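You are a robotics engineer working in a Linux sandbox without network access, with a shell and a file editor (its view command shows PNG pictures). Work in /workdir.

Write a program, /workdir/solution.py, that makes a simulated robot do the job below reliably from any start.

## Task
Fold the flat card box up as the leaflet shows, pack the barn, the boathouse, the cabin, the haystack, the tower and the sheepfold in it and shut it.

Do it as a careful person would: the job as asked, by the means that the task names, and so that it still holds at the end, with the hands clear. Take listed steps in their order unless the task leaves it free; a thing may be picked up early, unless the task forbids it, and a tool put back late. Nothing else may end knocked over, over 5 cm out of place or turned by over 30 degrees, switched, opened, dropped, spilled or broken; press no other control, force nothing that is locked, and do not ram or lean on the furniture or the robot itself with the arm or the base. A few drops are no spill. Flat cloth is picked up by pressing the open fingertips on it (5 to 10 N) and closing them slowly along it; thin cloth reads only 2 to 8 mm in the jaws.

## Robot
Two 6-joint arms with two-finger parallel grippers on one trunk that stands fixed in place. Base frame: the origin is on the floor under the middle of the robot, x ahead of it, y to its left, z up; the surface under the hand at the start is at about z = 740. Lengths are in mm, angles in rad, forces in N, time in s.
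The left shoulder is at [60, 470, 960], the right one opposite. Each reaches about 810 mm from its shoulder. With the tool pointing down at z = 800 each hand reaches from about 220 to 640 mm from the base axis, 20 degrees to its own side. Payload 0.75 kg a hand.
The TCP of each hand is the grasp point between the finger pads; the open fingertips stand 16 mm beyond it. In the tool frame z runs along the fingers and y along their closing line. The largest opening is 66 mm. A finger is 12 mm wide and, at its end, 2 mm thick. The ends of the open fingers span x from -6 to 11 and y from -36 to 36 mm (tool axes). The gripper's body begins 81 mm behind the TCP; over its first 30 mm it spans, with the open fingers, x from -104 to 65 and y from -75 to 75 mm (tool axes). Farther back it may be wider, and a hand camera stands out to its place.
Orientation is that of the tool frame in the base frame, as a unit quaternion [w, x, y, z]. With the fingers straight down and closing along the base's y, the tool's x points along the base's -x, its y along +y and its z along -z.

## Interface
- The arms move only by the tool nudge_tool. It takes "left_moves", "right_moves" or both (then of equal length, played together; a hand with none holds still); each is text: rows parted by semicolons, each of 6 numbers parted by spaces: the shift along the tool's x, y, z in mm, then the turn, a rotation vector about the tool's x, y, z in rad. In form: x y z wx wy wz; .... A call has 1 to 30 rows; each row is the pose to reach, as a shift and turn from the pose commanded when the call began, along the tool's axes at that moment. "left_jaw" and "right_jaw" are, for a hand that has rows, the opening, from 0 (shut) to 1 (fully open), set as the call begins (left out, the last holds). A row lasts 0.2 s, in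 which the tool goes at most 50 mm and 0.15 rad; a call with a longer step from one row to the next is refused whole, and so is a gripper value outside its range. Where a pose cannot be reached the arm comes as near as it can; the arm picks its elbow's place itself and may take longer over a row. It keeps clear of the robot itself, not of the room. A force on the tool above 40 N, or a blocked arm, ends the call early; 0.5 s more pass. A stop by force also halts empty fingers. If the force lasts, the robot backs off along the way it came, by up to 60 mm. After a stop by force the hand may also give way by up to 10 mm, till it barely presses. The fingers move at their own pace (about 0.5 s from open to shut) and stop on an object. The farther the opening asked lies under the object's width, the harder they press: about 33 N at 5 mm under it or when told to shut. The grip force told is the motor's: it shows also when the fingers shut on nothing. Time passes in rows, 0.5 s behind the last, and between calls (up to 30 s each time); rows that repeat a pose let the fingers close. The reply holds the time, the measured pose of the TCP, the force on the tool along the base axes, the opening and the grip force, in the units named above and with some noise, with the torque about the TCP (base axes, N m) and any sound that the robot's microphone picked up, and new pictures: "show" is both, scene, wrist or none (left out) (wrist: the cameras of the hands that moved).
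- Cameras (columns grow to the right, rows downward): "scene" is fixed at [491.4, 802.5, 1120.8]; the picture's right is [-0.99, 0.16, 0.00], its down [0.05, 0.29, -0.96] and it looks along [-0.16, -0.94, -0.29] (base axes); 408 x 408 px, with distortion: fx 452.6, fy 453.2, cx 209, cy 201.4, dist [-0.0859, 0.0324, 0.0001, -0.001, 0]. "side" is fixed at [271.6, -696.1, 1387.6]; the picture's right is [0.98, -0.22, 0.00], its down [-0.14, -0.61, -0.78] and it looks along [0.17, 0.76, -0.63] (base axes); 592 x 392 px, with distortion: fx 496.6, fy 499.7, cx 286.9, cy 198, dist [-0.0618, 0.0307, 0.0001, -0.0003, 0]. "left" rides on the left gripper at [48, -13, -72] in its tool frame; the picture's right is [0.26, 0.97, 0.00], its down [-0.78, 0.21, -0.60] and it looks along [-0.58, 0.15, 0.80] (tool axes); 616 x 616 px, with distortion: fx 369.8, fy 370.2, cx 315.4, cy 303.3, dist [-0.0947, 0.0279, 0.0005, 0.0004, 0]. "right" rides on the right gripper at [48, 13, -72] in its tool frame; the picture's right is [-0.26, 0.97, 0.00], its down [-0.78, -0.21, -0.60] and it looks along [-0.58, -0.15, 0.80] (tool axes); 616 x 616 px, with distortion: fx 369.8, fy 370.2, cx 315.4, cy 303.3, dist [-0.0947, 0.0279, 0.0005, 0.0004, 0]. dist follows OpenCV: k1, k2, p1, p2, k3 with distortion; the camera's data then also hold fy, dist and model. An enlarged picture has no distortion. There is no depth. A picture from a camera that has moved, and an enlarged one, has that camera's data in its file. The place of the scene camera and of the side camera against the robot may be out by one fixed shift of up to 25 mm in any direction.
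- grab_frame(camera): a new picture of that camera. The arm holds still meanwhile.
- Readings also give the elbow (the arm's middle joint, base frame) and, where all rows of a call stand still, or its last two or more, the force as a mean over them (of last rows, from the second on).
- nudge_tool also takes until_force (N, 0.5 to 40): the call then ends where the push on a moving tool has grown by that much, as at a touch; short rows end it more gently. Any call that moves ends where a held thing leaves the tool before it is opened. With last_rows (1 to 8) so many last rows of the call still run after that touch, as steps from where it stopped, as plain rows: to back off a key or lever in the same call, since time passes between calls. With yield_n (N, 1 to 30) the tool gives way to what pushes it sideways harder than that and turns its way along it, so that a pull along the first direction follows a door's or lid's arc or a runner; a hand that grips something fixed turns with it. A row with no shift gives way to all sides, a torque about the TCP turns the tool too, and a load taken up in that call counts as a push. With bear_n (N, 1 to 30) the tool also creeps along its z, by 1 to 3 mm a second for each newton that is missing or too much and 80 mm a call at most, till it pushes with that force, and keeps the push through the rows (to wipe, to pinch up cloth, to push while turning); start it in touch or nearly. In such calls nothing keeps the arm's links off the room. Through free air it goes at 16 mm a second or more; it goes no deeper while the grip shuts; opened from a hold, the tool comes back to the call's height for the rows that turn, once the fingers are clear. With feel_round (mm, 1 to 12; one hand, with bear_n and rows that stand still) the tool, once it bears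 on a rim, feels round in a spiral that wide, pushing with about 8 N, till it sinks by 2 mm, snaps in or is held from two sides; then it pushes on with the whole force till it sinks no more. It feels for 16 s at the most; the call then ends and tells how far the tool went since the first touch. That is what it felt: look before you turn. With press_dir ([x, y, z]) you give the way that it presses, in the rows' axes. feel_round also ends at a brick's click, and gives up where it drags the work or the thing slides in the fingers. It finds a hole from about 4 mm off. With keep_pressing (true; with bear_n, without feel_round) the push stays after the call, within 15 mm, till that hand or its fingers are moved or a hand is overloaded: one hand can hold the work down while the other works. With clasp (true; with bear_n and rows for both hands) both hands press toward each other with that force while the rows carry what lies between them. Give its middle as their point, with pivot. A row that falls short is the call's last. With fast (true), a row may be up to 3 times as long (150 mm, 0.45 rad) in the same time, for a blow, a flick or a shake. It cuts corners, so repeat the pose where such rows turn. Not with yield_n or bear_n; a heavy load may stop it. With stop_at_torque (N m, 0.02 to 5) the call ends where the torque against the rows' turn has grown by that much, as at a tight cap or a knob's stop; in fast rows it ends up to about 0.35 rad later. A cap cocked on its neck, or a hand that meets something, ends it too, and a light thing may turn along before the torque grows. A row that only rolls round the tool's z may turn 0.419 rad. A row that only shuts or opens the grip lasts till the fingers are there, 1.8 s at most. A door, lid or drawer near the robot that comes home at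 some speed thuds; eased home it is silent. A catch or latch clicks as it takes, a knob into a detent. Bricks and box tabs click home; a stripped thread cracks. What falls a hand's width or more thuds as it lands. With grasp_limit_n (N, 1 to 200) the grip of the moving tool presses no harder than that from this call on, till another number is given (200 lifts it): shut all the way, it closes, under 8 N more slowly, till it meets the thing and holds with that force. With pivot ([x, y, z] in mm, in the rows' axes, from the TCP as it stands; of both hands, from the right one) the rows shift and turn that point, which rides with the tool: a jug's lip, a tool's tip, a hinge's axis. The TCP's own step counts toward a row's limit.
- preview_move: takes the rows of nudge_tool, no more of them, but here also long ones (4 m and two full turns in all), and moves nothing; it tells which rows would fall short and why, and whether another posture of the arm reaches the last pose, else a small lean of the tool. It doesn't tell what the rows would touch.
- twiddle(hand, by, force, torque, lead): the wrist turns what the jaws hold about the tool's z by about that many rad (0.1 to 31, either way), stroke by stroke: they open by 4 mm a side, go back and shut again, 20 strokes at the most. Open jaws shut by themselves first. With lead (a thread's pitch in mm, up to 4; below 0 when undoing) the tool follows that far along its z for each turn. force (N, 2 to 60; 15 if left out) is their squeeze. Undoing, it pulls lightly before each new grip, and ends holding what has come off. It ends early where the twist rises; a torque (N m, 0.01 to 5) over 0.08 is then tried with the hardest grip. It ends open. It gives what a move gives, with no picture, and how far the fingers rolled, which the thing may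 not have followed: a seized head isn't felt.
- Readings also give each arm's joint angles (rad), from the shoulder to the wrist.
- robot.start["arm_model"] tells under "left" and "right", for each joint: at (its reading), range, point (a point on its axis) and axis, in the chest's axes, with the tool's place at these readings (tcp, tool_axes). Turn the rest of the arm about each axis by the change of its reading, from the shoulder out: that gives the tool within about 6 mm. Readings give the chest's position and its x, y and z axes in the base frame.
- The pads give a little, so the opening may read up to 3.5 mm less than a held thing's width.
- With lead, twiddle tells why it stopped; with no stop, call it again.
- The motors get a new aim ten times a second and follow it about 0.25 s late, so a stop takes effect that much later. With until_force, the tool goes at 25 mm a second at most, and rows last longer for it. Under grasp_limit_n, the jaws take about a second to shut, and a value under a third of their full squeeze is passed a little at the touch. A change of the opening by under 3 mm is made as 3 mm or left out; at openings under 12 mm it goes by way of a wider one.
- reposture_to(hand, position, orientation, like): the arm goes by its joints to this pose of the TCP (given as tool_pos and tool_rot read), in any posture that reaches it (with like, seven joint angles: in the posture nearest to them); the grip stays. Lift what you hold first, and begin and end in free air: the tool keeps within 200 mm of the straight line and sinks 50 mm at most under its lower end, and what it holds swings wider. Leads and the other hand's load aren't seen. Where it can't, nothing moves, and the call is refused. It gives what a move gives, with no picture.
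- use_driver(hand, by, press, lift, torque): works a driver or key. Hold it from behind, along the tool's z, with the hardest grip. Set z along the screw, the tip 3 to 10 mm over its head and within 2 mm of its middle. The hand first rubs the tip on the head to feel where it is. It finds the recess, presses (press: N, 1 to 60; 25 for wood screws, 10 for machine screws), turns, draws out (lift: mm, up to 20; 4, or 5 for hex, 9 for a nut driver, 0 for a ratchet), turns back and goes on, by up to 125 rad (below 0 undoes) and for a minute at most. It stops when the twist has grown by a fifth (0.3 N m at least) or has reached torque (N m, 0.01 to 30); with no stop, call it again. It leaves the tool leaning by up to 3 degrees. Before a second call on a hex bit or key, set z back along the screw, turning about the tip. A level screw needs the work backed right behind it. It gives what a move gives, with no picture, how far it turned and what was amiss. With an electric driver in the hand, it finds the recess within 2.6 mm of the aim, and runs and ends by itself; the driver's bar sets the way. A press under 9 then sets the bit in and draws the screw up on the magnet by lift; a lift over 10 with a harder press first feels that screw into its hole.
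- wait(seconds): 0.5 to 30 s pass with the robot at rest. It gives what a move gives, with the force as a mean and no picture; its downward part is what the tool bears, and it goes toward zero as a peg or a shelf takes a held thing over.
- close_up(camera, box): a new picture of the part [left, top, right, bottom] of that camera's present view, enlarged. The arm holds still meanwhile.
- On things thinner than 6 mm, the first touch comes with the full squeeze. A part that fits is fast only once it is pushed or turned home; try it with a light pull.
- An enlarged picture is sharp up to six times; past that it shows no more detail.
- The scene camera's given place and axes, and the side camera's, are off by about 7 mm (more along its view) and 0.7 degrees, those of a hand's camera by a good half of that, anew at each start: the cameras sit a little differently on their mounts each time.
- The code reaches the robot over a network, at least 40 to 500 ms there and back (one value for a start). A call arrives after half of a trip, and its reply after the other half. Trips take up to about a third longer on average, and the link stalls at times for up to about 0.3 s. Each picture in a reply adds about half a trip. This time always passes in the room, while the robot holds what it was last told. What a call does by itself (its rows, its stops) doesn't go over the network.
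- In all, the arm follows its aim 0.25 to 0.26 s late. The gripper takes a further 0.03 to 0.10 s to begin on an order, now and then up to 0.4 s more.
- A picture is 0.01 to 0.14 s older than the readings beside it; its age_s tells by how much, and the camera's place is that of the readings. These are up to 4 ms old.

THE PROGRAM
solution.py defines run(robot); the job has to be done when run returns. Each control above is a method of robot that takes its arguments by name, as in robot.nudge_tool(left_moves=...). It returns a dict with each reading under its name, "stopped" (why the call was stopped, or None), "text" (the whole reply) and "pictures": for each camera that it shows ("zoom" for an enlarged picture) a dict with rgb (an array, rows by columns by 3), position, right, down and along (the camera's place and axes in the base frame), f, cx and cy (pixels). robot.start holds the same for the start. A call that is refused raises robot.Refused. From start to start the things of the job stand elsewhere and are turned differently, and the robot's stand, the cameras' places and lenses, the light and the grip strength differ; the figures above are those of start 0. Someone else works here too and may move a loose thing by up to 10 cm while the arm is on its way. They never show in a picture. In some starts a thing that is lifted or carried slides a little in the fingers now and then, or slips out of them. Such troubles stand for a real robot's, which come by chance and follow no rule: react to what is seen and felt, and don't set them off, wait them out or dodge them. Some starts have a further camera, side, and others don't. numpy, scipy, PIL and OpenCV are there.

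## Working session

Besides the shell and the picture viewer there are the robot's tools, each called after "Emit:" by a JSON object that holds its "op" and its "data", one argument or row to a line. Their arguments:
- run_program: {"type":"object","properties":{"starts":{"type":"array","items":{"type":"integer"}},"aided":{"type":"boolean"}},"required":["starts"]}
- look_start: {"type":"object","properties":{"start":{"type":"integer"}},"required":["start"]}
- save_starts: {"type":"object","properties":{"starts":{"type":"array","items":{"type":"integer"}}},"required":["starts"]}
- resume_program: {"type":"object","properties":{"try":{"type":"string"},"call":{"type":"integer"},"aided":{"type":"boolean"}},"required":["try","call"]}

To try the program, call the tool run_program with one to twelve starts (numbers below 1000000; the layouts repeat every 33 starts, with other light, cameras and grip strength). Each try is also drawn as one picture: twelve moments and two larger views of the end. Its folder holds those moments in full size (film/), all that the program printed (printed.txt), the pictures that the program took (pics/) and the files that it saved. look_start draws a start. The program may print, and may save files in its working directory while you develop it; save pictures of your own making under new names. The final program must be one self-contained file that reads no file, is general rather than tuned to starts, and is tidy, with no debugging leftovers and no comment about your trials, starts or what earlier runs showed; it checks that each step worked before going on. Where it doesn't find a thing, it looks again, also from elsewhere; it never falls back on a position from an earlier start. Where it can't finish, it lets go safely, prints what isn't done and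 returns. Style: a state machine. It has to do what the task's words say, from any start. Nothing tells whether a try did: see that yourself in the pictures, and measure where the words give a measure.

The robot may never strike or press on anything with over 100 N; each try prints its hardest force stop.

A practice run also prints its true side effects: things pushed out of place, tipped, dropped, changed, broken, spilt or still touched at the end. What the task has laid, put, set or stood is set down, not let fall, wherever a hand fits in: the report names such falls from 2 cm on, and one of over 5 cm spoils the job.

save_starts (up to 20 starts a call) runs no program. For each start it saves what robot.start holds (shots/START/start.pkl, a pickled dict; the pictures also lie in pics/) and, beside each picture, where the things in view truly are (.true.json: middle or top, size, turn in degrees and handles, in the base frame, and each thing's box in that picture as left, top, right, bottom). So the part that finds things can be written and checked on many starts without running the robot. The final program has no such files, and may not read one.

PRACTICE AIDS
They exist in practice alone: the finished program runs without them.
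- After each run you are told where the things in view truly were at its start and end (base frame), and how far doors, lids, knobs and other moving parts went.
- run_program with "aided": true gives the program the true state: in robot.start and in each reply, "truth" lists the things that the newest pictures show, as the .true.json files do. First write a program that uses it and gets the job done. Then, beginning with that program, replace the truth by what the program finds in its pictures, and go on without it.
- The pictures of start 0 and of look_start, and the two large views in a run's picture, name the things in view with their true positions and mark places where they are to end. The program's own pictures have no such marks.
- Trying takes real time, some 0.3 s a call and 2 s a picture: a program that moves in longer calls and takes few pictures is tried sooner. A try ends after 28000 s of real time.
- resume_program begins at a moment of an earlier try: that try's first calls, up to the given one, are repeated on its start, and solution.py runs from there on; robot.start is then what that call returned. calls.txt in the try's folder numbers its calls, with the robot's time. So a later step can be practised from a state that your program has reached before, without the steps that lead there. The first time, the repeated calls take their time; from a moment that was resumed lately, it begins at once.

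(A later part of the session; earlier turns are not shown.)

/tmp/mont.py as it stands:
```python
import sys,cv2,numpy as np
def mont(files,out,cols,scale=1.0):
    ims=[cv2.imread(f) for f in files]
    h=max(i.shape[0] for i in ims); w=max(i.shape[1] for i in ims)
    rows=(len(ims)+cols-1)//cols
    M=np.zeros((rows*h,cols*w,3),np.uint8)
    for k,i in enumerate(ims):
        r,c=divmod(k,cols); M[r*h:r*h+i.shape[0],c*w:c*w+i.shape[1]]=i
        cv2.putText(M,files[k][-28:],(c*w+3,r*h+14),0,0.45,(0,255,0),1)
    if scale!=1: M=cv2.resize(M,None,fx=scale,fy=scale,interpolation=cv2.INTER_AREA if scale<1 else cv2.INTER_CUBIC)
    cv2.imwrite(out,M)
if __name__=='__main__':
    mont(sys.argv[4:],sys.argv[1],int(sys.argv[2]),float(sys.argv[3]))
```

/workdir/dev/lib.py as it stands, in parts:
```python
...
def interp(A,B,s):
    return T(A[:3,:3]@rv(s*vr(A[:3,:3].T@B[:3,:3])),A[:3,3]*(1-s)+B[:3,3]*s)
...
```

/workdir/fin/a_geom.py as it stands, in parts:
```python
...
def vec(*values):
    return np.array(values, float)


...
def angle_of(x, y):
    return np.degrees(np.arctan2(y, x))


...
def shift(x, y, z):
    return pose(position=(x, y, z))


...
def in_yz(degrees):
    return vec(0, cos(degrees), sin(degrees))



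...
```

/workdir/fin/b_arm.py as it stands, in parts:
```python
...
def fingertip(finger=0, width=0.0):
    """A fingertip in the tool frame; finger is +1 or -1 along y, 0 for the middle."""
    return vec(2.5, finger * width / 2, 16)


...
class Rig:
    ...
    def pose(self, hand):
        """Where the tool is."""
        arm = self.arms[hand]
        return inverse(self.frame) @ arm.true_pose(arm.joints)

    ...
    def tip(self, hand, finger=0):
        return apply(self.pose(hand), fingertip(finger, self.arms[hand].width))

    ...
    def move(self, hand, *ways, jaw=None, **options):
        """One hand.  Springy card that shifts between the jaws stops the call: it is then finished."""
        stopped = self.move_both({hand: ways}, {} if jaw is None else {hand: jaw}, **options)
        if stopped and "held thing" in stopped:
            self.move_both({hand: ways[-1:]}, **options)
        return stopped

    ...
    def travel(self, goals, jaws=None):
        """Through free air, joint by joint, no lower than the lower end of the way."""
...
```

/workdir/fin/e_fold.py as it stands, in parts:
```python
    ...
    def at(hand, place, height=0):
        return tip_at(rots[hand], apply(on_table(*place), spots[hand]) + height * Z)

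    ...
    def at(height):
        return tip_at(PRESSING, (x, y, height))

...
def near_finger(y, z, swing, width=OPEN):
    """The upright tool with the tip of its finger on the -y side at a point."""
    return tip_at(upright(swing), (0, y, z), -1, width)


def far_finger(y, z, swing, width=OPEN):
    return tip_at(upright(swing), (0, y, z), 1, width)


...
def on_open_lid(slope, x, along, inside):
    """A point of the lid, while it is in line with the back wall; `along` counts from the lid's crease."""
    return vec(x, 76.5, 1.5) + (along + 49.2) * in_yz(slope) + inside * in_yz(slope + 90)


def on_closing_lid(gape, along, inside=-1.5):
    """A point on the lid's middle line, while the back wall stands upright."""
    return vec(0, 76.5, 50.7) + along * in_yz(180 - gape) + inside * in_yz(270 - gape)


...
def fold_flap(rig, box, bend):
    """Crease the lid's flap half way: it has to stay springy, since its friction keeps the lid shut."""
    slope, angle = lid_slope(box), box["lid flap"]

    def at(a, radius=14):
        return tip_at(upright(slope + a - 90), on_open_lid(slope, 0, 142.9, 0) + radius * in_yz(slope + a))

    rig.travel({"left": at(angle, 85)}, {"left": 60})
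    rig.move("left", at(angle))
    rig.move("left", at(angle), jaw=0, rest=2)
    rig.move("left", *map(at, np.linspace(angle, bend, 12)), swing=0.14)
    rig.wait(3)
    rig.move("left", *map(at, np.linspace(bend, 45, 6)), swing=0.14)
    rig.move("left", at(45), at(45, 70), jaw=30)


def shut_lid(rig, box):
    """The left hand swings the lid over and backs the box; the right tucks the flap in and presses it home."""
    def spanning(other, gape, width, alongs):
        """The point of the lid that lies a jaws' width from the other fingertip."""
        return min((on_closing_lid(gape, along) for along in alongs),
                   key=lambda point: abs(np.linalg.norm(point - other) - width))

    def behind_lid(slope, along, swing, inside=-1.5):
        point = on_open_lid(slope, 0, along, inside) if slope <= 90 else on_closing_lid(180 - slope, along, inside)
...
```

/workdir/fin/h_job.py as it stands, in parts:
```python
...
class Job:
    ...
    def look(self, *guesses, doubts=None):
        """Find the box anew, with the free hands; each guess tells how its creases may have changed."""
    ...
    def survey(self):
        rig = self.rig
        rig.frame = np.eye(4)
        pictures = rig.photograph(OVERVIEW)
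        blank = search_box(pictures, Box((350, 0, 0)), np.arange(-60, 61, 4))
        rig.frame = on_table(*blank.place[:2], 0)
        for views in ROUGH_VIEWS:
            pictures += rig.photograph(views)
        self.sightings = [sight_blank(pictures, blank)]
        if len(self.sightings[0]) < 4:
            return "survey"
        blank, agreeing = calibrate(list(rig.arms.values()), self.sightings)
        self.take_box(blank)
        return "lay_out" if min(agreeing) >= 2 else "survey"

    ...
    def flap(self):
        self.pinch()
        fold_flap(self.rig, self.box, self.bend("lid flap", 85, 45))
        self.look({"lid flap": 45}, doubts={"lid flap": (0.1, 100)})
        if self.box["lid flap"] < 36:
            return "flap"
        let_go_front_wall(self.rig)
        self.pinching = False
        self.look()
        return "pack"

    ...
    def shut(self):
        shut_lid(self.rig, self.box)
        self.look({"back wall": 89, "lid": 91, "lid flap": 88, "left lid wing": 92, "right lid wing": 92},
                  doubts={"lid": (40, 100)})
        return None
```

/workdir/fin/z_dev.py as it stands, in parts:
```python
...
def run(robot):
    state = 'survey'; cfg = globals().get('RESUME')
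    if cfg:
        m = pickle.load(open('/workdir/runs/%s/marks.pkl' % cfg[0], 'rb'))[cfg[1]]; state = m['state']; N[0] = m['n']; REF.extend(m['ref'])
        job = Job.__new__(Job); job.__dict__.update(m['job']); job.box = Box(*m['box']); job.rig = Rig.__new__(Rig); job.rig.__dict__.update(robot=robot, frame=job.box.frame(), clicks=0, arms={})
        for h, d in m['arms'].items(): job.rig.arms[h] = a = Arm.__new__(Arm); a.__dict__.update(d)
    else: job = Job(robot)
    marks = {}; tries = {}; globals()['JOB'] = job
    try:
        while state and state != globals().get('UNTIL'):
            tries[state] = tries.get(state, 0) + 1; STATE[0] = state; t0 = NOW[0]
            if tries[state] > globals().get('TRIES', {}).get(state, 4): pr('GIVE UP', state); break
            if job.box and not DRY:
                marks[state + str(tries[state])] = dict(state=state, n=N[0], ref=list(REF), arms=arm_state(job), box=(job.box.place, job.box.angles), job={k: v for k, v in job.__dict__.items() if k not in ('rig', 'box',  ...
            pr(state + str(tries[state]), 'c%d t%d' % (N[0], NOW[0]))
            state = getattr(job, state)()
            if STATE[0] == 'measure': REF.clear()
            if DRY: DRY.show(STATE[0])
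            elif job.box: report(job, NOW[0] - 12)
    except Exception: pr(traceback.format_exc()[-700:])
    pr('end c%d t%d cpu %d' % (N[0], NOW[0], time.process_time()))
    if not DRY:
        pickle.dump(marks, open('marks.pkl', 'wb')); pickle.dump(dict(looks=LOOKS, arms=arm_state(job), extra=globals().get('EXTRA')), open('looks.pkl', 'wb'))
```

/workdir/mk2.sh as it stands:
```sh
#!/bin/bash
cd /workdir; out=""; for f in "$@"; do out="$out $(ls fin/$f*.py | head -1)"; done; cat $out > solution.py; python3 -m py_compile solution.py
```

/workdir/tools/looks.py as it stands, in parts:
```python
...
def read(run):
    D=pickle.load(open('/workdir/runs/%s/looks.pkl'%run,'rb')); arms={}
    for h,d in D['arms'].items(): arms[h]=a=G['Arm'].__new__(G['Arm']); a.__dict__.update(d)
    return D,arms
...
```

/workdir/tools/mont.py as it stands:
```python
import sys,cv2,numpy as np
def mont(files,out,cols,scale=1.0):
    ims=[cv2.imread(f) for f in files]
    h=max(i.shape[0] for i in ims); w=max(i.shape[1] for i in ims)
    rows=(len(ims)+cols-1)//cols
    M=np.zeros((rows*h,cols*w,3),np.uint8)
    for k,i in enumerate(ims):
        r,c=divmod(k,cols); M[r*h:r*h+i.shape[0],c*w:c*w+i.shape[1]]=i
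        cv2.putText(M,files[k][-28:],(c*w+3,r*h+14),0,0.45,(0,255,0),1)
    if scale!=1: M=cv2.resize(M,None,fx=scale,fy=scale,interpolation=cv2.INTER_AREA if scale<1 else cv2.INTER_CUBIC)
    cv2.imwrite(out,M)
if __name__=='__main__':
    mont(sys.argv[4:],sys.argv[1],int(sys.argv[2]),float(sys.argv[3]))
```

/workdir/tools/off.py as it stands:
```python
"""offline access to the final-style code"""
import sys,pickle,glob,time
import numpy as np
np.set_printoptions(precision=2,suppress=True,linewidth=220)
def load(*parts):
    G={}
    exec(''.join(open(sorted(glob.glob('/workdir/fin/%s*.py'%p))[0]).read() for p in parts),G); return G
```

Emit:
{"op": "resume_program", "data": {
  "try": "056_start0",
  "call": 161,
  "aided": true
}}

```text
start 0: the program ran to its end; ended at 467 s after 41 calls; force stops 0; side effects: none; picture: runs/059_start0/film.png
truly, at the start (base frame, mm): flat card box middle [306.0, -4.0, 741.0], turned 26.0 degrees; barn middle [461.0, 165.0, 752.0], turned 174.0 degrees; flat card box inside top [305.0, -3.0, 743.0], turned 26.0 degrees; boathouse middle [525.0, -130.0, 752.0], turned 114.0 degrees; cabin middle [565.0, 200.0, 751.0], turned 87.0 degrees; haystack middle [512.0, 82.0, 752.0], turned 174.0 degrees; tower middle [565.0, -45.0, 751.0], turned 71.0 degrees; sheepfold middle [441.0, -287.0, 748.0], turned 175.0 degrees; flat card box back wall middle [261.0, 87.0, 741.0], turned to -0.0 degrees (shut 90.0, open 0.0); flat card box wall top middle [363.0, -120.0, 741.0], turned to -0.0 degrees (shut 90.0, open 0.0); flat card box inner wall middle [375.0, -144.0, 741.0], turned to -0.0 degrees (shut 90.0, open 0.0); flat card box front wall middle [351.0, -95.0, 741.0], turned to -0.0 degrees (shut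 90.0, open 0.0); flat card box left front ear middle [256.0, -143.0, 741.0], turned to -0.0 degrees (shut 90.0, open 0.0); flat card box lid middle [218.0, 173.0, 741.0], turned to -0.0 degrees (shut 90.0, open 0.0); flat card box right back ear middle [356.0, 133.0, 741.0], turned to 0.0 degrees (shut 90.0, open 0.0); flat card box right lid wing middle [302.0, 218.0, 741.0], turned to 0.0 degrees (shut 90.0, open 0.0)
truly, at the end (base frame, mm): flat card box middle [380.0, -38.0, 742.0], turned 2.0 degrees; barn middle [515.0, 142.0, 752.0], turned 155.0 degrees; flat card box inside top [380.0, -36.0, 743.0], turned 2.0 degrees; boathouse middle [538.0, -136.0, 752.0], turned 109.0 degrees; cabin middle [565.0, 200.0, 751.0], turned 87.0 degrees; haystack middle [526.0, 82.0, 752.0], turned -178.0 degrees; tower middle [565.0, -45.0, 751.0], turned 71.0 degrees; sheepfold middle [441.0, -287.0, 748.0], turned 175.0 degrees; flat card box wall top middle [382.0, -111.0, 790.0], turned to 92.2 degrees (shut 90.0, open 0.0); flat card box front wall middle [382.0, -115.0, 766.0], turned to 89.4 degrees (shut 90.0, open 0.0); flat card box left front ear middle [330.0, -113.0, 766.0], turned to 89.6 degrees (shut 90.0, open 0.0); flat card box inner wall middle [382.0, -108.0, 766.0], turned to 87.0 degrees (shut 90.0, open 0.0); flat card box left back ear middle [279.0, 54.0, 766.0], turned to -38.9 degrees (shut 90.0, open 0.0); flat card box left side middle [299.0, -40.0, 766.0], turned to 90.1 degrees (shut 90.0, open 0.0); flat card box back wall middle [377.0, 63.0, 742.0], turned to -0.0 degrees (shut 90.0, open 0.0); flat card box lid middle [375.0, 159.0, 741.0], turned to 0.0 degrees (shut 90.0, open 0.0)
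truly, parts that move: flat card box back wall turns from 90 (shut) to 0 (open) degrees: -0 at the start, -0 to 0.4 on the way, -0 at the end; flat card box wall top turns from 90 (shut) to 0 (open) degrees: -0 at the start, -0 to 98.3 on the way, 92.2 at the end; flat card box inner wall turns from 90 (shut) to 0 (open) degrees: -0 at the start, -0 to 111.7 on the way, 87 at the end; flat card box front wall turns from 90 (shut) to 0 (open) degrees: -0 at the start, -0 to 90.5 on the way, 89.4 at the end; flat card box left front ear turns from 90 (shut) to 0 (open) degrees: -0 at the start, -0 to 90.1 on the way, 89.6 at the end; flat card box lid turns from 90 (shut) to 0 (open) degrees: -0 at the start, -0 to 0.1 on the way, 0 at the end; flat card box right back ear turns from 90 (shut) to 0 (open) degrees: 0 at the start, -44.2 to 0 on the way, -44.2 at the end; flat card box right lid wing turns from 90 (shut) to 0 (open) degrees: 0 at the start, 0 to 0.1 on the way, 0.1 at the end
```

```bash
cd /workdir; cat $(ls -d runs/* | tail -1)/o.txt | sed -e 's/RFE [0-9]* //; s/LFE [0-9]* //; s/  */ /g' | cut -c1-200
```

```text
roll_over1 c161 t0
 c169 @990 r w55.9 [ -1.5 -195.7 48.6] [-150.1 80.9] lag [ 1.4 0.1 -0.8] box [ 1. -0.2 0.8] FW 50 WT 30 IW 2
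 c171 @991 r w55.6 [ 2.2 -87.2 38.5] [-31.6 38.6] lag [-2.3 0.4 -2.5] box [ 1. -0.2 0.8] FW 90 WT 96 IW 12
 c173 @994 r w45.8 [ 1.7 -82.7 28.6] [-36.9 28.6] lag [-1.6 -0.2 -0.6] box [ 1. -0.2 0.8] RS 90 FW 90 WT 98 IW 26
 c175 @994 r w36.9 [ 0.2 -78.4 18. ] [-41.5 16.8] lag [-0.3 -0.5 -0. ] box [ 1. -0.2 0.8] RS 90 FW 90 WT 98 IW 42
 c177 @994 r w30.2 [ 0.9 -78.5 5.4] [-48.3 3.8] lag [-1. 0.8 0.5] box [ 1. -0.2 0.8] FW 90 WT 98 IW 56
 STOP c178 row 4 (right hand): the held thing left the 994
 c181 @994 r w24.2 [ -0.6 -79.7 5.9] [-55.5 4.5] lag [0.5 1.5 0.2] box [ 0.9 -1.2 0.8] FW 88 WT 83 IW 80
 c183 @986 r w8.3 [ -0.6 -78.1 5.8] [-69.8 5.3] lag [0.7 1.8 1.1] box [ 1. -0.2 0.8] FW 90 WT 71 IW 109
 c185 @986 r w8.6 [ -0.6 -77.9 5.4] [-69.4 6.1] lag [0.6 1.6 1.8] box [ 0.9 -1.2 0.8] FW 90 WT 68 IW 112
 c187 @986 r w8.3 [ -0.8 -78.3 6.6] [-70. 6.1] lag [0.8 2. 0.4] box [ 0.9 -1.2 0.8] FW 90 WT 77 IW 104
 c189 @986 r w8.8 [ -0.8 -78.5 6.1] [-69.7 5.6] lag [0.7 1.9 0.9] box [ 0.9 -1.2 0.8] FW 90 WT 77 IW 103
 c191 @986 r w9.4 [ -0.9 -79. 6.1] [-69.6 5.5] lag [0.8 2.1 0.9] box [ 0.9 -1.2 0.8] FW 90 WT 78 IW 102
 c193 @1004 r w40.3 [ -1.8 -95.1 6.9] [-54.8 4.2] lag [0.9 0.6 0.3] box [ 0.9 -1.2 0.8] FW 90 WT 78 IW 101
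 c196 @1006 r w0.0 [ 0.3 -72.8 61.2] [-72.8 61.2] lag [-0.3 2.2 -1.2] box [ 0.9 -1.2 0.8] FW 90 WT 78 IW 101
 c197 heard: click, click
 c198 @1007 r w0.0 [ -1.7 -73. 51.9] [-73. 51.9] lag [1.6 2.5 0.1] box [ 0.9 -1.2 0.8] FW 90 WT 90 IW 89
 q 0.87 n 744 0.5s
 box [378.8 -38.8 1.9] [-0.2 -0.3 -0.8] RS 90 LS 91= RFE 85/90 LFE 86/90 RBE -45 LBE -39= FW 90= WT 91= IW 88=
end c202 t466 cpu 1
```

```bash
cd /workdir; cat > fin/g1.py <<'E'
RESUME=('056_start19','shut1'); TRIES={'shut':1}
D=dict(at=(0,-10,70),r=150,cam='side',show='BW lid F RW LW'); SPY={'shut_lid':D}
E
./mk2.sh a_ b_ c_ d_ e_ h_ z_ g1; grep -n "def close3" -A48 dev/*.py | cut -d- -f3- | cut -c1-230 | head -60
```

```text
dev/ops.py:213:def close3(b,Z,Fend=110,rr=19):
    fr=-int(np.sign(toolyz(60)[1,1])); b.ts['left']=fr; w=62
    R=frame([0,0,-1],x=(-1,0,0)); P=b.pose('right'); b.m('right',P); b.m('right',b.at(R,[0,-73.5,18]),jaw=26,hold=1); b.m('right',b.at(R,[0,-75,62]))
    RR=toolyz(148); rs=int(np.sign(RR[1,1])); b.ts['right']=rs; H=lambda y,z:b.at(RR,[0,y,z],rs,24)
    b.m('right',H(-76,72),H(-73,58),jaw=24); b.m('right',H(-73,53),step=3); b.frozen=True; b.m('right',(H(-73,52.5),[0,0,-18])); b.frozen=False; b.look(Z,tag='hold')
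    def St(phi,Fy=0,N=3,zb=36,yb=78.):
        B=np.array([0,yb,zb]); s=np.linspace(20,80,241); A=np.array([lidp(phi,v) for v in s]); A=A[np.argmin(np.abs(np.linalg.norm(A-B,axis=1)-w))]
        el=np.degrees(np.arctan2(B[1]-A[1],A[2]-B[2])); return (b.at(toolyz(el),A,fr,w),N*d2(-90-phi)+[0,-Fy,0])
    L=lambda E,s,el,n=-1.5:(b.at(toolyz(el),lidf(E,0,s,n) if E<=90 else lidp(180-E,s,n),fr,w),(2.5 if n>-2 else 0)*d2(E+90))
    b.m('left',L(42,190,25,-70),L(42,100,25,-25),jaw=w); b.m('left',*[L(E,s,el) for E,s,el in((45,92,25),(55,80,25),(65,70,25),(78,60,25),(90,54,25),(105,52,28),(120,50,33),(135,49,40))],St(30,yb=80),step=9); b.m('left',St(30),hol
    b.m('right',H(-73,53)); b.m('right',H(-76,57),H(-125,70),step=12); b.look(Z,tag='free',upd=False)
    def V(phi,F,w,f=0,gap=0,back=0):
        crest=lidp(phi,142.9,0); a=180-phi+F; B=crest+rr*d2(a)+1.5*d2(a-90); s=np.linspace(60,143,333); A=np.array([lidp(phi,v) for v in s]); A=A[np.argmin(np.abs(np.linalg.norm(A-B,axis=1)-w))]
        el=90+np.degrees(np.arctan2(A[2]-B[2],A[1]-B[1])); return (b.at(toolyz(el),A+gap*d2(el),rs,w),f*d2(a+90)+1.2*(gap==0)*d2(-90-phi))
    b.m('right',b.at(toolyz(125),[0,-125,165]),V(30,46,38,0,25),jaw=38); b.m('right',V(30,48,38),V(23,52,38,1),step=5); b.look(Z,tag='V',upd=False); b.mark('V')
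    for F,w_,f in((72,34,4),(92,30,7),(Fend,26,8)):
        b.mv({'left':[St(30,f,0)],'right':[V(23,F,w_,f)]},jaw={'right':w_},step=3,hold=2); b.look(Z,tag='F%d'%F,upd=False)
    b.mv({'left':[St(30,8,0)]*2,'right':[V(p,Fend,26,8) for p in(17,11)]},step=4,hold=2); b.look(Z,tag='in',upd=False); b.mark('in')
    A=lambda phi,F=0:(b.at(toolyz(122),lidp(phi,122),rs,52),[0,0,-F])
    b.mv({'left':[St(30,1,0)],'right':[A(11,1)]},jaw={'right':52},hold=2); b.look(Z,tag='off',upd=False)
    r=b.m('right',A(5,3),A(0,4),step=3,hold=3); pr(snd(r)); b.look(Z,tag='home',upd=False); r=b.m('right',A(0,12),hold=3); pr(snd(r)); b.look(Z,tag='home',upd=False); b.mark('home')
    P=St(30)[0]; b.m('left',T(None,[0,10,5])@P,T(None,[0,50,70])@P,step=10); b.m('right',A(0)); b.m('right',A(4),T(None,[0,-90,80])@A(4)[0],step=8); b.look(Z,tag='rel'); b.call('wait',seconds=20); b.look(Z,tag='rel')
```

Emit:
{"op": "resume_program", "data": {
  "try": "056_start19",
  "call": 281,
  "aided": true
}}

```text
start 19: the program ran to its end; ended at 806 s after 42 calls; force stops 0; side effects: none; picture: runs/060_start19/film.png
truly, at the start (base frame, mm): flat card box middle [369.0, -51.0, 741.0], turned 2.0 degrees; barn middle [539.0, -30.0, 752.0], turned 32.0 degrees; flat card box inside top [369.0, -49.0, 743.0], turned 2.0 degrees; boathouse middle [575.0, 189.0, 752.0], turned -65.0 degrees; cabin middle [493.0, -312.0, 751.0], turned 58.0 degrees; haystack middle [578.0, 82.0, 752.0], turned -3.0 degrees; tower middle [577.0, -117.0, 751.0], turned 35.0 degrees; sheepfold middle [568.0, 28.0, 748.0], turned -149.0 degrees; flat card box wall top middle [373.0, -180.0, 741.0], turned to -0.0 degrees (shut 90.0, open 0.0); flat card box front wall middle [372.0, -152.0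, 741.0], turned to -0.0 degrees (shut 90.0, open 0.0); flat card box inner wall middle [373.0, -208.0, 741.0], turned to 0.0 degrees (shut 90.0, open 0.0); flat card box right front ear middle [478.0, -150.0, 741.0], turned to -0.0 degrees (shut 90.0, open 0.0); flat card box left front ear middle [266.0, -156.0, 741.0], turned to -0.0 degrees (shut 90.0, open 0.0); flat card box lid middle [363.0, 146.0, 741.0], turned to 0.0 degrees (shut 90.0, open 0.0); flat card box left lid wing middle [267.0, 147.0, 741.0], turned to 0.0 degrees (shut 90.0, open 0.0); flat card box back wall middle [366.0, 50.0, 741.0], turned to -0.0 degrees (shut 90.0, open 0.0)
truly, at the end (base frame, mm): flat card box middle [381.0, -62.0, 742.0], turned 0.0 degrees; barn middle [541.0, -30.0, 752.0], turned 31.0 degrees; flat card box inside top [381.0, -61.0, 743.0], turned 0.0 degrees; boathouse middle [575.0, 189.0, 752.0], turned -65.0 degrees; cabin middle [493.0, -312.0, 751.0], turned 58.0 degrees; haystack middle [578.0, 82.0, 752.0], turned -3.0 degrees; tower middle [577.0, -117.0, 751.0], turned 35.0 degrees; sheepfold middle [568.0, 28.0, 748.0], turned -149.0 degrees; flat card box lid flap middle [381.0, -1.0, 936.0], turned to 9.8 degrees (shut 90.0, open 0.0); flat card box left lid wing middle [304.0, 8.0, 847.0], turned to 90.5 degrees (shut 90.0, open 0.0); flat card box lid middle [380.0, 27.0, 848.0], turned to 54.7 degrees (shut 90.0, open 0.0); flat card box wall top middle [381.0, -136.0, 790.0], turned to 92.9 degrees (shut 90.0, open 0.0); flat card box right lid wing middle [456.0, 8.0, 847.0], turned to 94.2 degrees (shut 90.0, open 0.0); flat card box left back ear middle [326.0, 11.0, 766.0], turned to 89.3 degrees (shut 90.0, open 0.0); flat card box left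 front ear middle [329.0, -136.0, 766.0], turned to 89.6 degrees (shut 90.0, open 0.0); flat card box back wall middle [380.0, 30.0, 761.0], turned to 50.5 degrees (shut 90.0, open 0.0)
truly, parts that move: flat card box wall top turns from 90 (shut) to 0 (open) degrees: -0 at the start, -0 to 98.3 on the way, 92.9 at the end; flat card box front wall turns from 90 (shut) to 0 (open) degrees: -0 at the start, -0.7 to 90.5 on the way, 89.4 at the end; flat card box inner wall turns from 90 (shut) to 0 (open) degrees: 0 at the start, 0 to 109.6 on the way, 86.3 at the end; flat card box right front ear turns from 90 (shut) to 0 (open) degrees: -0 at the start, -78.3 to 146.3 on the way, 89.6 at the end; flat card box left front ear turns from 90 (shut) to 0 (open) degrees: -0 at the start, -76.4 to 145.6 on the way, 89.6 at the end; flat card box lid turns from 90 (shut) to 0 (open) degrees: 0 at the start, -3.9 to 91.9 on the way, 54.7 at the end; flat card box left lid wing turns from 90 (shut) to 0 (open) degrees: 0 at the start, -0.4 to 158.4 on the way, 90.5 at the end; flat card box back wall turns from 90 (shut) to 0 (open) degrees: -0 at the start, -0.7 to 90.6 on the way, 50.5 at the end
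```

```bash
cd /workdir; d=$(ls -d runs/* | tail -1); cat $d/o.txt | sed -e 's/  */ /g' | cut -c1-200; python3 tools/mont.py v/a.png 5 0.55 $(ls $d/pics/*zoom*.png | tail -15 | head -15)
```

```text
shut1 c281 t0
 c285 @1155 r w24.1 [ 0.1 -83.9 40.3] [-71.3 60.8] lag [ 0. -1.6 -2.6] box [ 0.2 -1.4 -0.5] F 44
 c287 @1156 r w24.1 [ -0.3 -83.8 35.4] [-71.2 56. ] lag [ 0.4 -1.8 -2.8] box [ 0.2 -1.4 -0.5] F 44
 c289 @1157 r w25.8 [ -1.3 -84.9 30.1] [-71.3 52. ] lag [ 1.2 -1.2 1.3] box [ 0.2 -1.4 -0.5] F 44
 c291 @1158 l w61.7 [ -0.5 203.3 81.4] [228.8 25.2] lag [ 0.6 2.7 -1.2] box [-0.8 -1.4 -0.5] lid -0 RW 95 F 44
 c293 @1159 l w61.9 [ 0.8 34.7 75.2] [80.4 33.4] lag [-0.5 -2.3 2.6] box [-0.8 -1.4 -0.5] BW 91 lid 61
 c295 @1162 r w24.4 [ -1.8 -83.9 31.7] [-71.2 52.5] lag [ 1.6 -1.7 0.9] box [-0.8 -1.4 -0.5] BW 91 lid 61
 c297 @1163 r w24.1 [ -1.9 -136.3 48.5] [-123.7 69. ] lag [ 1.8 -1.3 1.2] box [-0.8 -2.4 -0.5] BW 90 lid 62 F 44
 c299 @1164 r w38.0 [ 0.1 -60.2 143.8] [-22.8 137.1] lag [-0.1 0.8 -0.4] box [-1.8 -2.4 -0.5] BW 90 lid 62 RW 95 LW 91 F 44
 c301 @1165 r w38.0 [ -0.8 -71.7 98.3] [-33.8 97.3] lag [0.7 1. 1.4] box [-1.8 -1.4 -0.5] BW 90 lid 69 F 44
 c303 @1167 r w33.4 [ -0.9 -68.8 89.3] [-35.9 95. ] lag [0.8 1.2 2.3] box [-1.8 0.6 -0.5] BW 90 lid 73 F 49
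 c305 @1167 r w29.4 [ -1.7 -62.7 86.9] [-34.7 95.9] lag [ 1.6 -0.7 1.8] box [-1.8 -0.4 -0.5] BW 88 lid 78 F 50
 c307 @1167 r w26.7 [ -2.3 -57.5 87.3] [-32.9 97.8] lag [ 2.3 -2.5 0.2] box [-1.8 -0.4 -0.5] BW 86 lid 80 F 46
 c309 @1168 r w26.5 [ -0.9 -61.2 61.2] [-39.9 77. ] lag [ 1. -3.4 -5.4] box [-0.8 0.6 -0.5] BW 87 lid 90 F 24
 c311 @1174 r w26.5 [ -1. -68.2 72.7] [-41.7 71.6] lag [1. 2. 2.3] box [-0.8 -0.4 -0.5] BW 87 lid 84 F 37
 c313 @1175 r w25.8 [ -0.7 -67.4 55.7] [-41.6 54.7] lag [ 0.8 1.6 -2.6] box [-0.8 -0.4 -0.5] BW 87 lid 92 F -6
 c315 @1176 l w61.7 [ -3.2 84.4 139.5] [129.9 97.8] lag [ 0.3 -0.3 0.3] box [-0.8 -0.4 -0.5] lid 92 RW 94 F -7
 c317 @1177 r w26.5 [ 0.2 -66.2 63.1] [-39.7 62.1] lag [-0.2 0.1 -0.2] box [-0.8 0.6 -0.5] lid 89 RW 94 F 8
 not found
 q 0.56 n 1323 2.6s
 box [379.4 -64.4 -0.3] [0. 0.3 0.6] RS 91 LS 90 RFE 86 LFE 86/90 RBE 85 LBE 85/89 FW 89= WT 91/93 IW 97/86 BW 95/50 lid 83/55 RW 92/94 LW 94/90 F 89/10
end c323 t805 cpu 6
```

View /workdir/v/a.png

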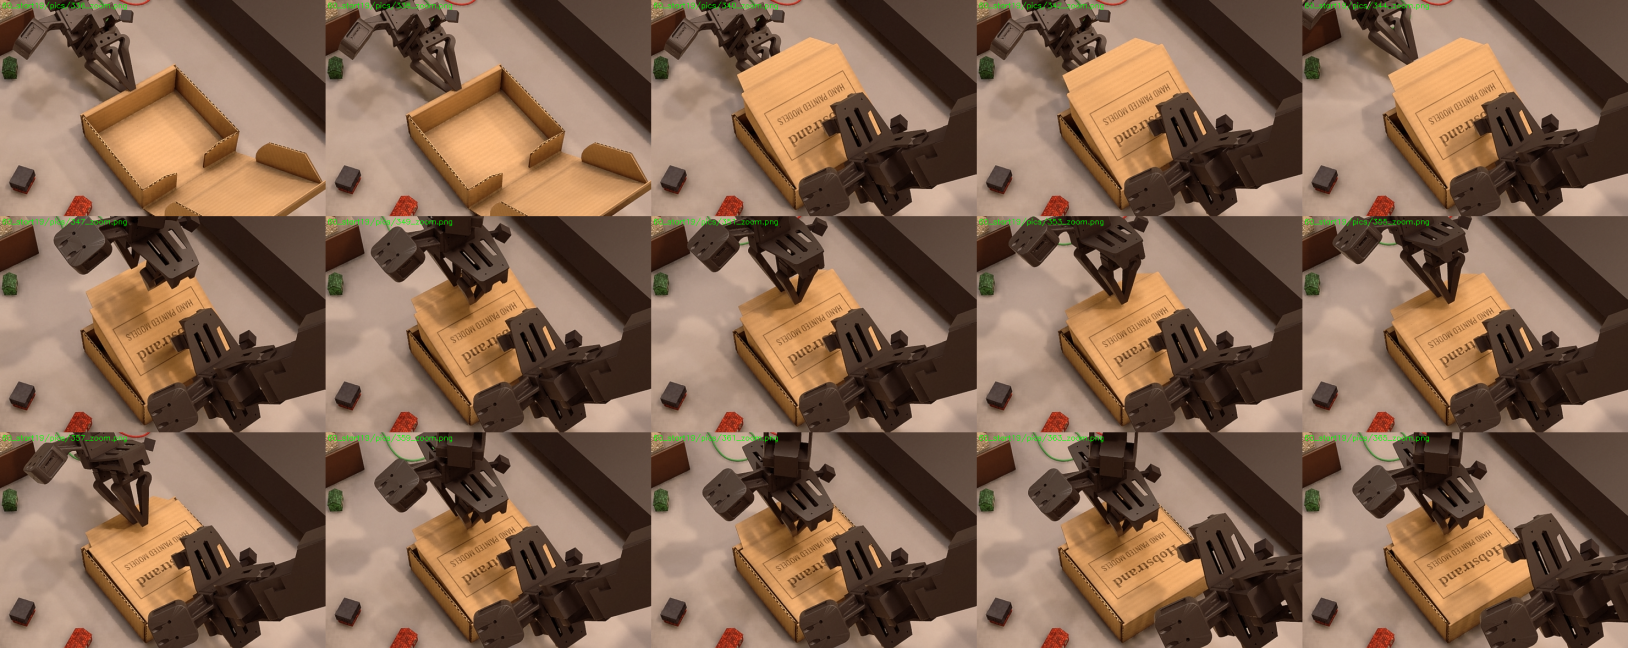

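```bash
cd /workdir; for r in 052 053 054; do echo == $r; cut -c1-210 runs/${r}_start19/o.txt | sed -e 's/  */ /g' | tail -16; done; tail -22 dev/e36.py | cut -c1-250
```

```text
== 052
70 FW=90 IW=87 LF=46 LFE=90 RFE=90 RS=90 WT=94 lid=17 | box 379 -33 4.0 |L 3 12 201 f -4 4 0 |R -1 -73 7 f -1 -0 10
free FW=89 IW=87 LF=47 LFE=90 LLW=95 RLW=98 WT=92 lid=12 | box 381 -51 3.9 |L 2 29 202 f -2 2 0 |R -2 -130 121 f 0 1 1
MARK free 335
40 FW=89 IW=87 LF=53 LFE=90 LLW=95 RLW=98 WT=92 lid=41 | box 384 -62 4.2 |L 3 -36 156 f -4 5 2 |R -6 -119 121 f -0 0 1
slid BW=90 LBE=93 LF=46 LLW=95 RBE=90 RLW=98 RS=90 lid=60 | box 385 -34 4.0 |L 4 -1 97 f 4 -3 3 |R -9 -147 120 f -0 -0 1
straddle BW=89 LBE=93 LF=46 LLW=95 RBE=90 RLW=98 RS=90 lid=49 | box 385 -34 3.9 |L 6 26 97 f 2 -2 -0 |R -9 -147 120 f 0 -0 0
MARK straddle 342
flap BW=88 FW=89 IW=87 LF=46 RBE=90 RLW=98 WT=92 lid=47 | box 382 -44 4.6 |L 5 32 97 f -1 1 -0 |R -4 -37 100 f -2 -2 2
in BW=90 FW=89 IW=87 LF=31 LFE=90 RFE=90 WT=92 lid=58 | box 381 -52 4.6 |L 5 21 84 f -2 6 6 |R -4 -46 67 f -1 -3 1
MARK in 347
off BW=91 FW=89 IW=87 LF=36 LFE=90 RBE=90 WT=92 lid=62 | box 382 -52 4.5 |L 4 20 79 f -4 5 6 |R -3 -106 58 f 3 2 -4
[]
home BW=90 FW=89 IW=87 LBE=93 LF=36 RBE=90 WT=92 lid=74 | box 382 -52 4.5 |L 5 15 67 f -3 2 15 |R -3 -106 59 f 2 2 -3
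MARK home 351
rel FW=89 IW=87 LF=36 LFE=90 RFE=90 RLW=98 WT=92 lid=44 | box 385 -87 5.1 |L 6 92 135 f 3 -5 -1 |R -5 -72 59 f 1 2 -2
rel FW=89 IW=87 LF=36 LFE=90 RFE=90 RLW=98 WT=92 lid=44 | box 385 -87 5.1 |L 6 94 137 f 2 -2 -1 |R -4 -72 62 f 1 0 -1
== 053
free BW=91 FW=89 IW=87 LBE=96 RBE=95 RLW=98 WT=92 lid=47 | box 378 -32 4.0 |L 6 31 89 f 1 1 3 |R -1 -123 69 f 3 1 -3
V BW=90 FW=89 IW=87 LBE=94 LF=50 RBE=90 WT=92 lid=68 | box 378 -32 3.8 |L 4 32 86 f 0 1 0 |R 0 -35 98 f 4 3 1
MARK V 344
F72 BW=90 FW=89 IW=87 LBE=94 LF=63 RBE=90 WT=92 lid=70 | box 378 -32 3.7 |L 4 31 86 f 0 4 2 |R -0 -37 97 f 4 0 1
F92 BW=90 FW=89 IW=87 LBE=94 LF=98 RBE=90 WT=92 lid=69 | box 378 -32 3.4 |L 4 31 86 f -1 8 2 |R -1 -34 100 f 5 -2 2
F110 BW=89 FW=89 IW=87 LBE=94 LF=129 RBE=90 WT=92 lid=64 | box 378 -32 3.3 |L 1 30 86 f -1 5 0 |R -4 -27 104 f 3 -1 1
in BW=90 FW=89 IW=87 LBE=94 LF=135 RBE=90 WT=92 lid=75 | box 378 -32 4.2 |L -0 29 86 f -1 3 0 |R -3 -34 81 f -0 -2 2
MARK in 352
off BW=88 FW=89 IW=87 LBE=94 LF=96 RBE=90 WT=92 lid=76 | box 378 -32 4.1 |L 4 31 86 f 1 -1 0 |R -2 -40 80 f -1 1 -1
[]
home BW=86 FW=89 IW=84 LBE=89 LF=105 RBE=89 WT=95 lid=82 | box 378 -32 4.5 t1 |L 4 31 86 f -0 0 0 |R 3 -36 74 f -2 3 23
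[]
home BW=86 FW=89 IW=84 LBE=89 LF=105 RBE=89 WT=95 lid=82 | box 378 -32 4.3 t2 |L 4 31 85 f 0 -0 0 |R 3 -37 73 f 0 6 32
MARK home 358
rel BW=86 FW=89 IW=84 LBE=89 LF=90 RBE=89 WT=95 lid=78 | box 376 -76 3.6 |L 8 125 159 f 2 -2 -1 |R 4 -92 140 f 3 2 -1
rel BW=86 FW=89 IW=84 LBE=89 LF=90 RBE=89 WT=95 lid=78 | box 376 -76 3.6 |L 8 126 163 f 1 -1 -1 |R 3 -93 142 f 1 0 -1
== 054
F92 BW=87 FW=91 IW=86 LBE=89 LF=124 RBE=89 WT=94 lid=85 | box 378 -47 4.6 |L 5 34 85 f -0 -0 1 |R 7 -46 70 f -4 -8 26
F104 BW=87 FW=91 IW=86 LBE=89 LF=127 RBE=89 WT=94 lid=85 | box 379 -44 4.6 |L 5 34 85 f -1 -0 1 |R 9 -46 70 f -4 -8 26
STOP stopped in row 4 (right hand): the force on the tool passed its limit 
in BW=87 FW=89 IW=85 LBE=90 LF=122 RBE=89 WT=94 lid=83 | box 383 -36 4.5 |L -0 35 76 f 1 0 2 |R 14 -40 74 f 1 1 5
MARK in 353
[ 13.7 -40.4 74.2]
off BW=87 FW=89 IW=85 LBE=89 LF=91 RBE=89 WT=94 lid=87 | box 375 -37 1.9 |L -2 35 74 f -0 -0 1 |R -3 -46 66 f -3 -4 0
[]
home BW=88 FW=90 IW=85 LBE=89 LF=86 RBE=89 WT=94 lid=94 | box 375 -37 1.9 |L -3 35 73 f -0 1 1 |R -3 -46 50 f -2 -1 12
[]
home BW=88 FW=90 IW=85 LBE=89 LF=86 RBE=89 WT=94 lid=94 | box 375 -37 1.9 |L -3 35 73 f 0 0 1 |R -3 -45 50 f 2 3 23
MARK home 359
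left FW=90 IW=85 LF=86 LLW=95 RLW=98 RS=90 WT=94 lid=94 | box 375 -37 2.0 |L -5 86 142 f 3 -2 -2 |R 1 -43 50 f 2 3 24
rel FW=89 IW=85 LF=86 LLW=95 RLW=98 RS=90 WT=94 lid=94 | box 374 -38 1.7 |L -6 88 143 f 1 -2 -1 |R -1 -44 60 f 0 0 -2
rel BW=88 FW=89 IW=85 LBE=89 LF=86 RBE=89 WT=94 lid=94 | box 374 -38 1.6 |L -6 88 143 f 1 -2 -2 |R -2 -43 147 f 3 4 0
rel BW=88 FW=89 IW=85 LBE=89 LF=86 RBE=89 WT=94 lid=94 | box 374 -38 1.6 |L -7 89 147 f 2 -0 -1 |R -3 -44 150 f 2 2 0
def run(robot):
    b=Rig(robot); b.resume('053_start19','V'); b.B=T(Rz(3.7),[377,-35,740]); Z=b.zoom('side',[0,-20,50],130); rr=17; rs=b.ts['right']
    def V(phi,F,w,f=0,gap=0,back=0):
        crest=lidp(phi,142.9,0); a=180-phi+F; B=crest+rr*d2(a)+1.5*d2(a-90); s=np.linspace(60,143,333); A=np.array([lidp(phi,v) for v in s]); A=A[np.argmin(np.abs(np.linalg.norm(A-B,axis=1)-w))]
        el=90+np.degrees(np.arctan2(A[2]-B[2],A[1]-B[1])); return (b.at(toolyz(el),A+gap*d2(el),rs,w),f*d2(a+90)+1.2*(gap==0)*d2(-90-phi))
    for F,w_,f in((75,33,3),(92,29,4),(104,26,4)):
        b.m('right',V(22,F,w_,f),jaw=w_,step=3,hold=2); b.look(Z,tag='F%d'%F,upd=False)
    b.m('right',*[V(p,104,26,4) for p in(15,9)],step=4,hold=2); b.look(Z,tag='in',upd=False); b.mark('in')
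    p=b.tip('right',rs); y=p[1]; pr(p)
    A=lambda z,el,F=0:(b.at(toolyz(el),[0,y,z],rs,26),[0,0,-F])
    b.m('right',A(p[2],105,2),A(p[2]-3,88,3),ang=0.06,hold=2); b.look(Z,tag='off',upd=False)
    r=b.m('right',A(60,88,4),A(52.2,88,5),step=3,hold=3); pr(snd(r)); b.look(Z,tag='home',upd=False); r=b.m('right',A(52.2,88,14),hold=3); pr(snd(r)); b.look(Z,tag='home',upd=False); b.mark('home')
    P=b.pose('left'); b.m('left',T(None,[0,10,5])@P,T(None,[0,50,70])@P,step=10); b.look(Z,tag='left'); b.m('right',A(52,88)); b.m('right',A(62,88),step=3); b.look(Z,tag='rel');b.m('right',A(150,100)); b.look(Z,tag='rel'); b.call('wait',seconds=20); 
    b.done()
```

```bash
cd /workdir; python3 - <<'E'
p='fin/e_fold.py'; s=open(p).read()
a=s.index('def shut_lid(rig, box):')
s=s[:a]+'''def spanning(other, width, gape, alongs, inside=-1.5):
    """The point over the closing lid that lies a jaws' width from the other fingertip."""
    return min((on_closing_lid(gape, along, inside) for along in alongs),
               key=lambda point: abs(np.linalg.norm(point - other) - width))


def swing_lid(rig, box):
    """While the right hand holds the front down, the left swings the lid over and stays astride its crease."""
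    def behind_lid(slope, along, swing, inside=-1.5):
        point = on_open_lid(slope, 0, along, inside) if slope <= 90 else on_closing_lid(180 - slope, along, inside)
        return near_finger(*point[1:], swing, 62), 2.5 * (inside > -2) * in_yz(slope + 90)

    def astride(y):
        _, lid_y, lid_z = spanning(vec(0, y, 43), 62, 29, np.arange(20, 80, 0.25))
        return near_finger(lid_y, lid_z, angle_of(lid_z - 43, y - lid_y) - 90, 62), 2.5 * in_yz(-120)

    def on_front(y, z):
        return far_finger(y, z, 58, 24)

    rest = box["back wall"]
    rig.travel({"right": far_finger(-85, 130, 45, 24), "left": behind_lid(rest, 215, -65, -70)[0]},
               {"right": 24, "left": 62})
    rig.move("right", on_front(-76, 72), on_front(-73, 58))
    rig.move("right", on_front(-73, 53), step=3)
    rig.move("right", (on_front(-73, 52.5), -18 * Z), frozen=True)
    rig.move("left", behind_lid(rest, 100, -65, -25))
    rig.move("left", *[behind_lid(*step) for step in (
        (rest + 3, 92, -65), (55, 80, -65), (65, 70, -65), (78, 60, -65), (90, 54, -65), (105, 53, -62),
        (120, 53, -60), (135, 54, -57))], astride(80), astride(77), step=9, rest=2)
    rig.move("right", on_front(-73, 53))
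    rig.move("right", on_front(-76, 59), on_front(-120, 85), far_finger(-110, 170, 35, 24), step=12)


def tuck_flap(rig, box):
    """One fingertip bends the flap in behind the front wall; the other then presses the lid down flush."""
    rest, width = box["lid flap"], 60

    def on_flap(gape, flap, off=0):
        heading = 180 - gape + flap
        near = on_closing_lid(gape, 142.9, 0) + 28 * in_yz(heading) + (1.5 + off) * in_yz(heading - 90)
        hover = np.interp(flap, (85, 105), (6, 0)) + off
        far = spanning(near, width, gape, np.arange(50, 130, 0.25), -1.5 - hover)
        push = 0.07 * max(flap - rest, 0) * in_yz(heading + 90) - (gape < 20) * Z
        return near_finger(*near[1:], angle_of(*(far - near)[1:]), width), push

    def on_lid(y, z, swing, push):
        return far_finger(y, z, swing, width), -push * Z

    rig.move("right", on_flap(27, rest, 35), on_flap(27, rest, 6), jaw=width)
    for bend in (110, 118, 126):
        rig.move("right", *[on_flap(27, a) for a in np.linspace(rest, bend, 8)], step=4, rest=1)
        rig.move("right", on_flap(22, bend), on_flap(17, bend), on_flap(12.5, bend), step=4, rest=2)
        _, y, z = rig.tip("right", 1)
        if angle_of(76.5 - y, z - 52.2) < 15:
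            break
        rig.move("right", on_flap(27, bend - 15), on_flap(27, rest, 6), step=6)
    else:
        return
    rig.move("right", on_lid(y, z, 12, 1), on_lid(y - 1, z - 2, 0, 2), swing=0.06, rest=1)
    rig.move("right", on_lid(-13, 58, 0, 3), on_lid(-13, 52.2, 0, 4), on_lid(-13, 52.2, 0, 8), step=3, rest=3)
'''
s=s.replace('''    rig.move("left", *map(at, np.linspace(bend, 45, 6)), swing=0.14)
    rig.move("left", at(45), at(45, 70), jaw=30)''','''    rig.move("left", *map(at, np.linspace(bend, 60, 6)), swing=0.14)
    rig.move("left", at(60), at(60, 70), jaw=30)''')
open(p,'w').write(s)
p='fin/h_job.py'; s=open(p).read()
s=s.replace('''self.bend("lid flap", 85, 45))''','''self.bend("lid flap", 108, 60))''').replace('''{"lid flap": 45}''','''{"lid flap": 60}''').replace('''self.box["lid flap"] < 36''','''self.box["lid flap"] < 53''')
a=s.index('        shut_lid(self.rig, self.box)')
s=s[:a]+'''        rig = self.rig
        swing_lid(rig, self.box)
        tuck_flap(rig, self.box)
        rig.move("left", shift(0, 10, 5) @ rig.pose("left"), shift(0, 50, 70) @ rig.pose("left"), step=10)
        rig.move("right", rig.pose("right"), shift(0, 0, 12) @ rig.pose("right"), step=3)
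        self.look({"back wall": 89, "lid": 91, "lid flap": 88}, {"back wall": 86, "lid": 55}, {"back wall": 52, "lid": 55},
                  doubts={"lid": (30, 100), "back wall": (40, 92)})
        return None
'''
open(p,'w').write(s)
p='fin/z_dev.py'; s=open(p).read()
s=s.replace("state = m['state'];","state = cfg[2] if len(cfg) > 2 else m['state'];")
open(p,'w').write(s)
E
cat > fin/g1.py <<'E'
RESUME=('056_start19','shut1','flap'); TRIES={'shut':1}
D=dict(at=(0,-10,70),r=150,cam='side',show='BW lid F'); SPY={'tuck_flap':D}
E
./mk2.sh a_ b_ c_ d_ e_ h_ z_; python3 tools/dry2.py 13 | grep -E "flap|shut|File|Error"; ./mk2.sh a_ b_ c_ d_ e_ h_ z_ g1
```

```text
flap        t 649 -jump -9@1122 hands 24@1122 plate 121@1023 q5 46@1122 room -1@1122 table 60@1023
shut        t 710 -jump -15@1154 hands 1@1178 plate 125@1152 q5 33@1154 room 54@1178 street 11@1152 table 2@1152
```

Emit:
{"op": "resume_program", "data": {
  "try": "056_start19",
  "call": 281,
  "aided": true
}}

```text
start 19: the program ran to its end; ended at 751 s after 7 calls; force stops 0; side effects: post box front is still touched; post box inner is still touched; post box flap is still touched; picture: runs/061_start19/film.png
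truly, at the start (base frame, mm): flat card box middle [369.0, -51.0, 741.0], turned 2.0 degrees; barn middle [539.0, -30.0, 752.0], turned 32.0 degrees; flat card box inside top [369.0, -49.0, 743.0], turned 2.0 degrees; boathouse middle [575.0, 189.0, 752.0], turned -65.0 degrees; cabin middle [493.0, -312.0, 751.0], turned 58.0 degrees; haystack middle [578.0, 82.0, 752.0], turned -3.0 degrees; tower middle [577.0, -117.0, 751.0], turned 35.0 degrees; sheepfold middle [568.0, 28.0, 748.0], turned -149.0 degrees; flat card box wall top middle [373.0, -180.0, 741.0], turned to -0.0 degrees (shut 90.0, open 0.0); flat card box front wall middle [372.0, -152.0, 741.0], turned to -0.0 degrees (shut 90.0, open 0.0); flat card box inner wall middle [373.0, -208.0, 741.0], turned to 0.0 degrees (shut 90.0, open 0.0); flat card box right front ear middle [478.0, -150.0, 741.0], turned to -0.0 degrees (shut 90.0, open 0.0); flat card box left front ear middle [266.0, -156.0, 741.0], turned to -0.0 degrees (shut 90.0, open 0.0); flat card box lid middle [363.0, 146.0, 741.0], turned to 0.0 degrees (shut 90.0, open 0.0); flat card box left lid wing middle [267.0, 147.0, 741.0], turned to 0.0 degrees (shut 90.0, open 0.0); flat card box back wall middle [366.0, 50.0, 741.0], turned to -0.0 degrees (shut 90.0, open 0.0)
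truly, at the end (base frame, mm): flat card box middle [382.0, -63.0, 741.0], turned 0.0 degrees; barn middle [541.0, -30.0, 752.0], turned 31.0 degrees; flat card box inside top [382.0, -61.0, 743.0], turned 0.0 degrees; boathouse middle [575.0, 189.0, 752.0], turned -65.0 degrees; cabin middle [493.0, -312.0, 751.0], turned 58.0 degrees; haystack middle [578.0, 82.0, 752.0], turned -3.0 degrees; tower middle [577.0, -117.0, 751.0], turned 35.0 degrees; sheepfold middle [568.0, 28.0, 748.0], turned -149.0 degrees; flat card box front wall middle [382.0, -140.0, 766.0], turned to 89.8 degrees (shut 90.0, open 0.0); flat card box inner wall middle [382.0, -133.0, 766.0], turned to 87.9 degrees (shut 90.0, open 0.0); flat card box lid flap middle [382.0, 162.0, 885.0], turned to 45.3 degrees (shut 90.0, open 0.0); flat card box wall top middle [382.0, -136.0, 790.0], turned to 92.7 degrees (shut 90.0, open 0.0); flat card box lid middle [382.0, 106.0, 819.0], turned to -0.0 degrees (shut 90.0, open 0.0); flat card box right side middle [463.0, -63.0, 766.0], turned to 90.1 degrees (shut 90.0, open 0.0); flat card box left side middle [300.0, -63.0, 766.0], turned to 90.1 degrees (shut 90.0, open 0.0); flat card box right lid wing middle [457.0, 96.0, 836.0], turned to 95.1 degrees (shut 90.0, open 0.0)
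truly, parts that move: flat card box wall top turns from 90 (shut) to 0 (open) degrees: -0 at the start, -0 to 92.7 on the way, 92.7 at the end; flat card box front wall turns from 90 (shut) to 0 (open) degrees: -0 at the start, -0 to 89.8 on the way, 89.8 at the end; flat card box inner wall turns from 90 (shut) to 0 (open) degrees: 0 at the start, 0 to 87.9 on the way, 87.9 at the end; flat card box right front ear turns from 90 (shut) to 0 (open) degrees: -0 at the start, -0 to -0 on the way, -0 at the end; flat card box left front ear turns from 90 (shut) to 0 (open) degrees: -0 at the start, -0 to 89.6 on the way, 89.6 at the end; flat card box lid turns from 90 (shut) to 0 (open) degrees: 0 at the start, -0.1 to 0.1 on the way, -0 at the end; flat card box left lid wing turns from 90 (shut) to 0 (open) degrees: 0 at the start, 0 to 91.2 on the way, 91.2 at the end; flat card box back wall turns from 90 (shut) to 0 (open) degrees: -0 at the start, -0 to -0 on the way, -0 at the end
```

```bash
cd /workdir; d=$(ls -d runs/* | tail -1); cat $d/o.txt | sed -e 's/  */ /g' | cut -c1-200; python3 tools/mont.py v/a.png 5 0.55 $(ls $d/pics/*zoom*.png | tail -10)
```

```text
flap1 c281 t0
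e, bend, 12)), swing=0.14)
 ~~~~~~~~^^^^^^^^^^^^^^^^^^^^^^^^^^^^^^^^^^^^^^^^^^^^^^^^^^^^^^^^^^^^
 File "solution.py", line 1447, in _m
 out = _move(s, hand, *ways, **k); f = sys._getframe(1)
 File "solution.py", line 356, in move
 stopped = self.move_both({hand: ways}, {} if jaw is None else {hand: jaw}, **options)
 File "solution.py", line 337, in move_both
 commands = {hand: self.arms[hand].commands(goals[hand], pushes[hand], frozen) for hand in ways}
 ~~~~~~~~~~~~~~~~~~~~~~~~^^^^^^^^^^^^^^^^^^^^^^^^^^^^^^^^^^^
 File "solution.py", line 232, in commands
 raise Trouble(f"the {self.name} arm cannot reach")
<run_path>.Trouble: the left arm cannot reach

end c288 t750 cpu 0ls: cannot access 'runs/061_start19/pics/*zoom*.png': No such file or directory
Traceback (most recent call last):
  File "/workdir/tools/mont.py", line 13, in <module>
    mont(sys.argv[4:],sys.argv[1],int(sys.argv[2]),float(sys.argv[3]))
    ~~~~^^^^^^^^^^^^^^^^^^^^^^^^^^^^^^^^^^^^^^^^^^^^^^^^^^^^^^^^^^^^^^
  File "/workdir/tools/mont.py", line 4, in mont
    h=max(i.shape[0] for i in ims); w=max(i.shape[1] for i in ims)
ValueError: max() iterable argument is empty
```

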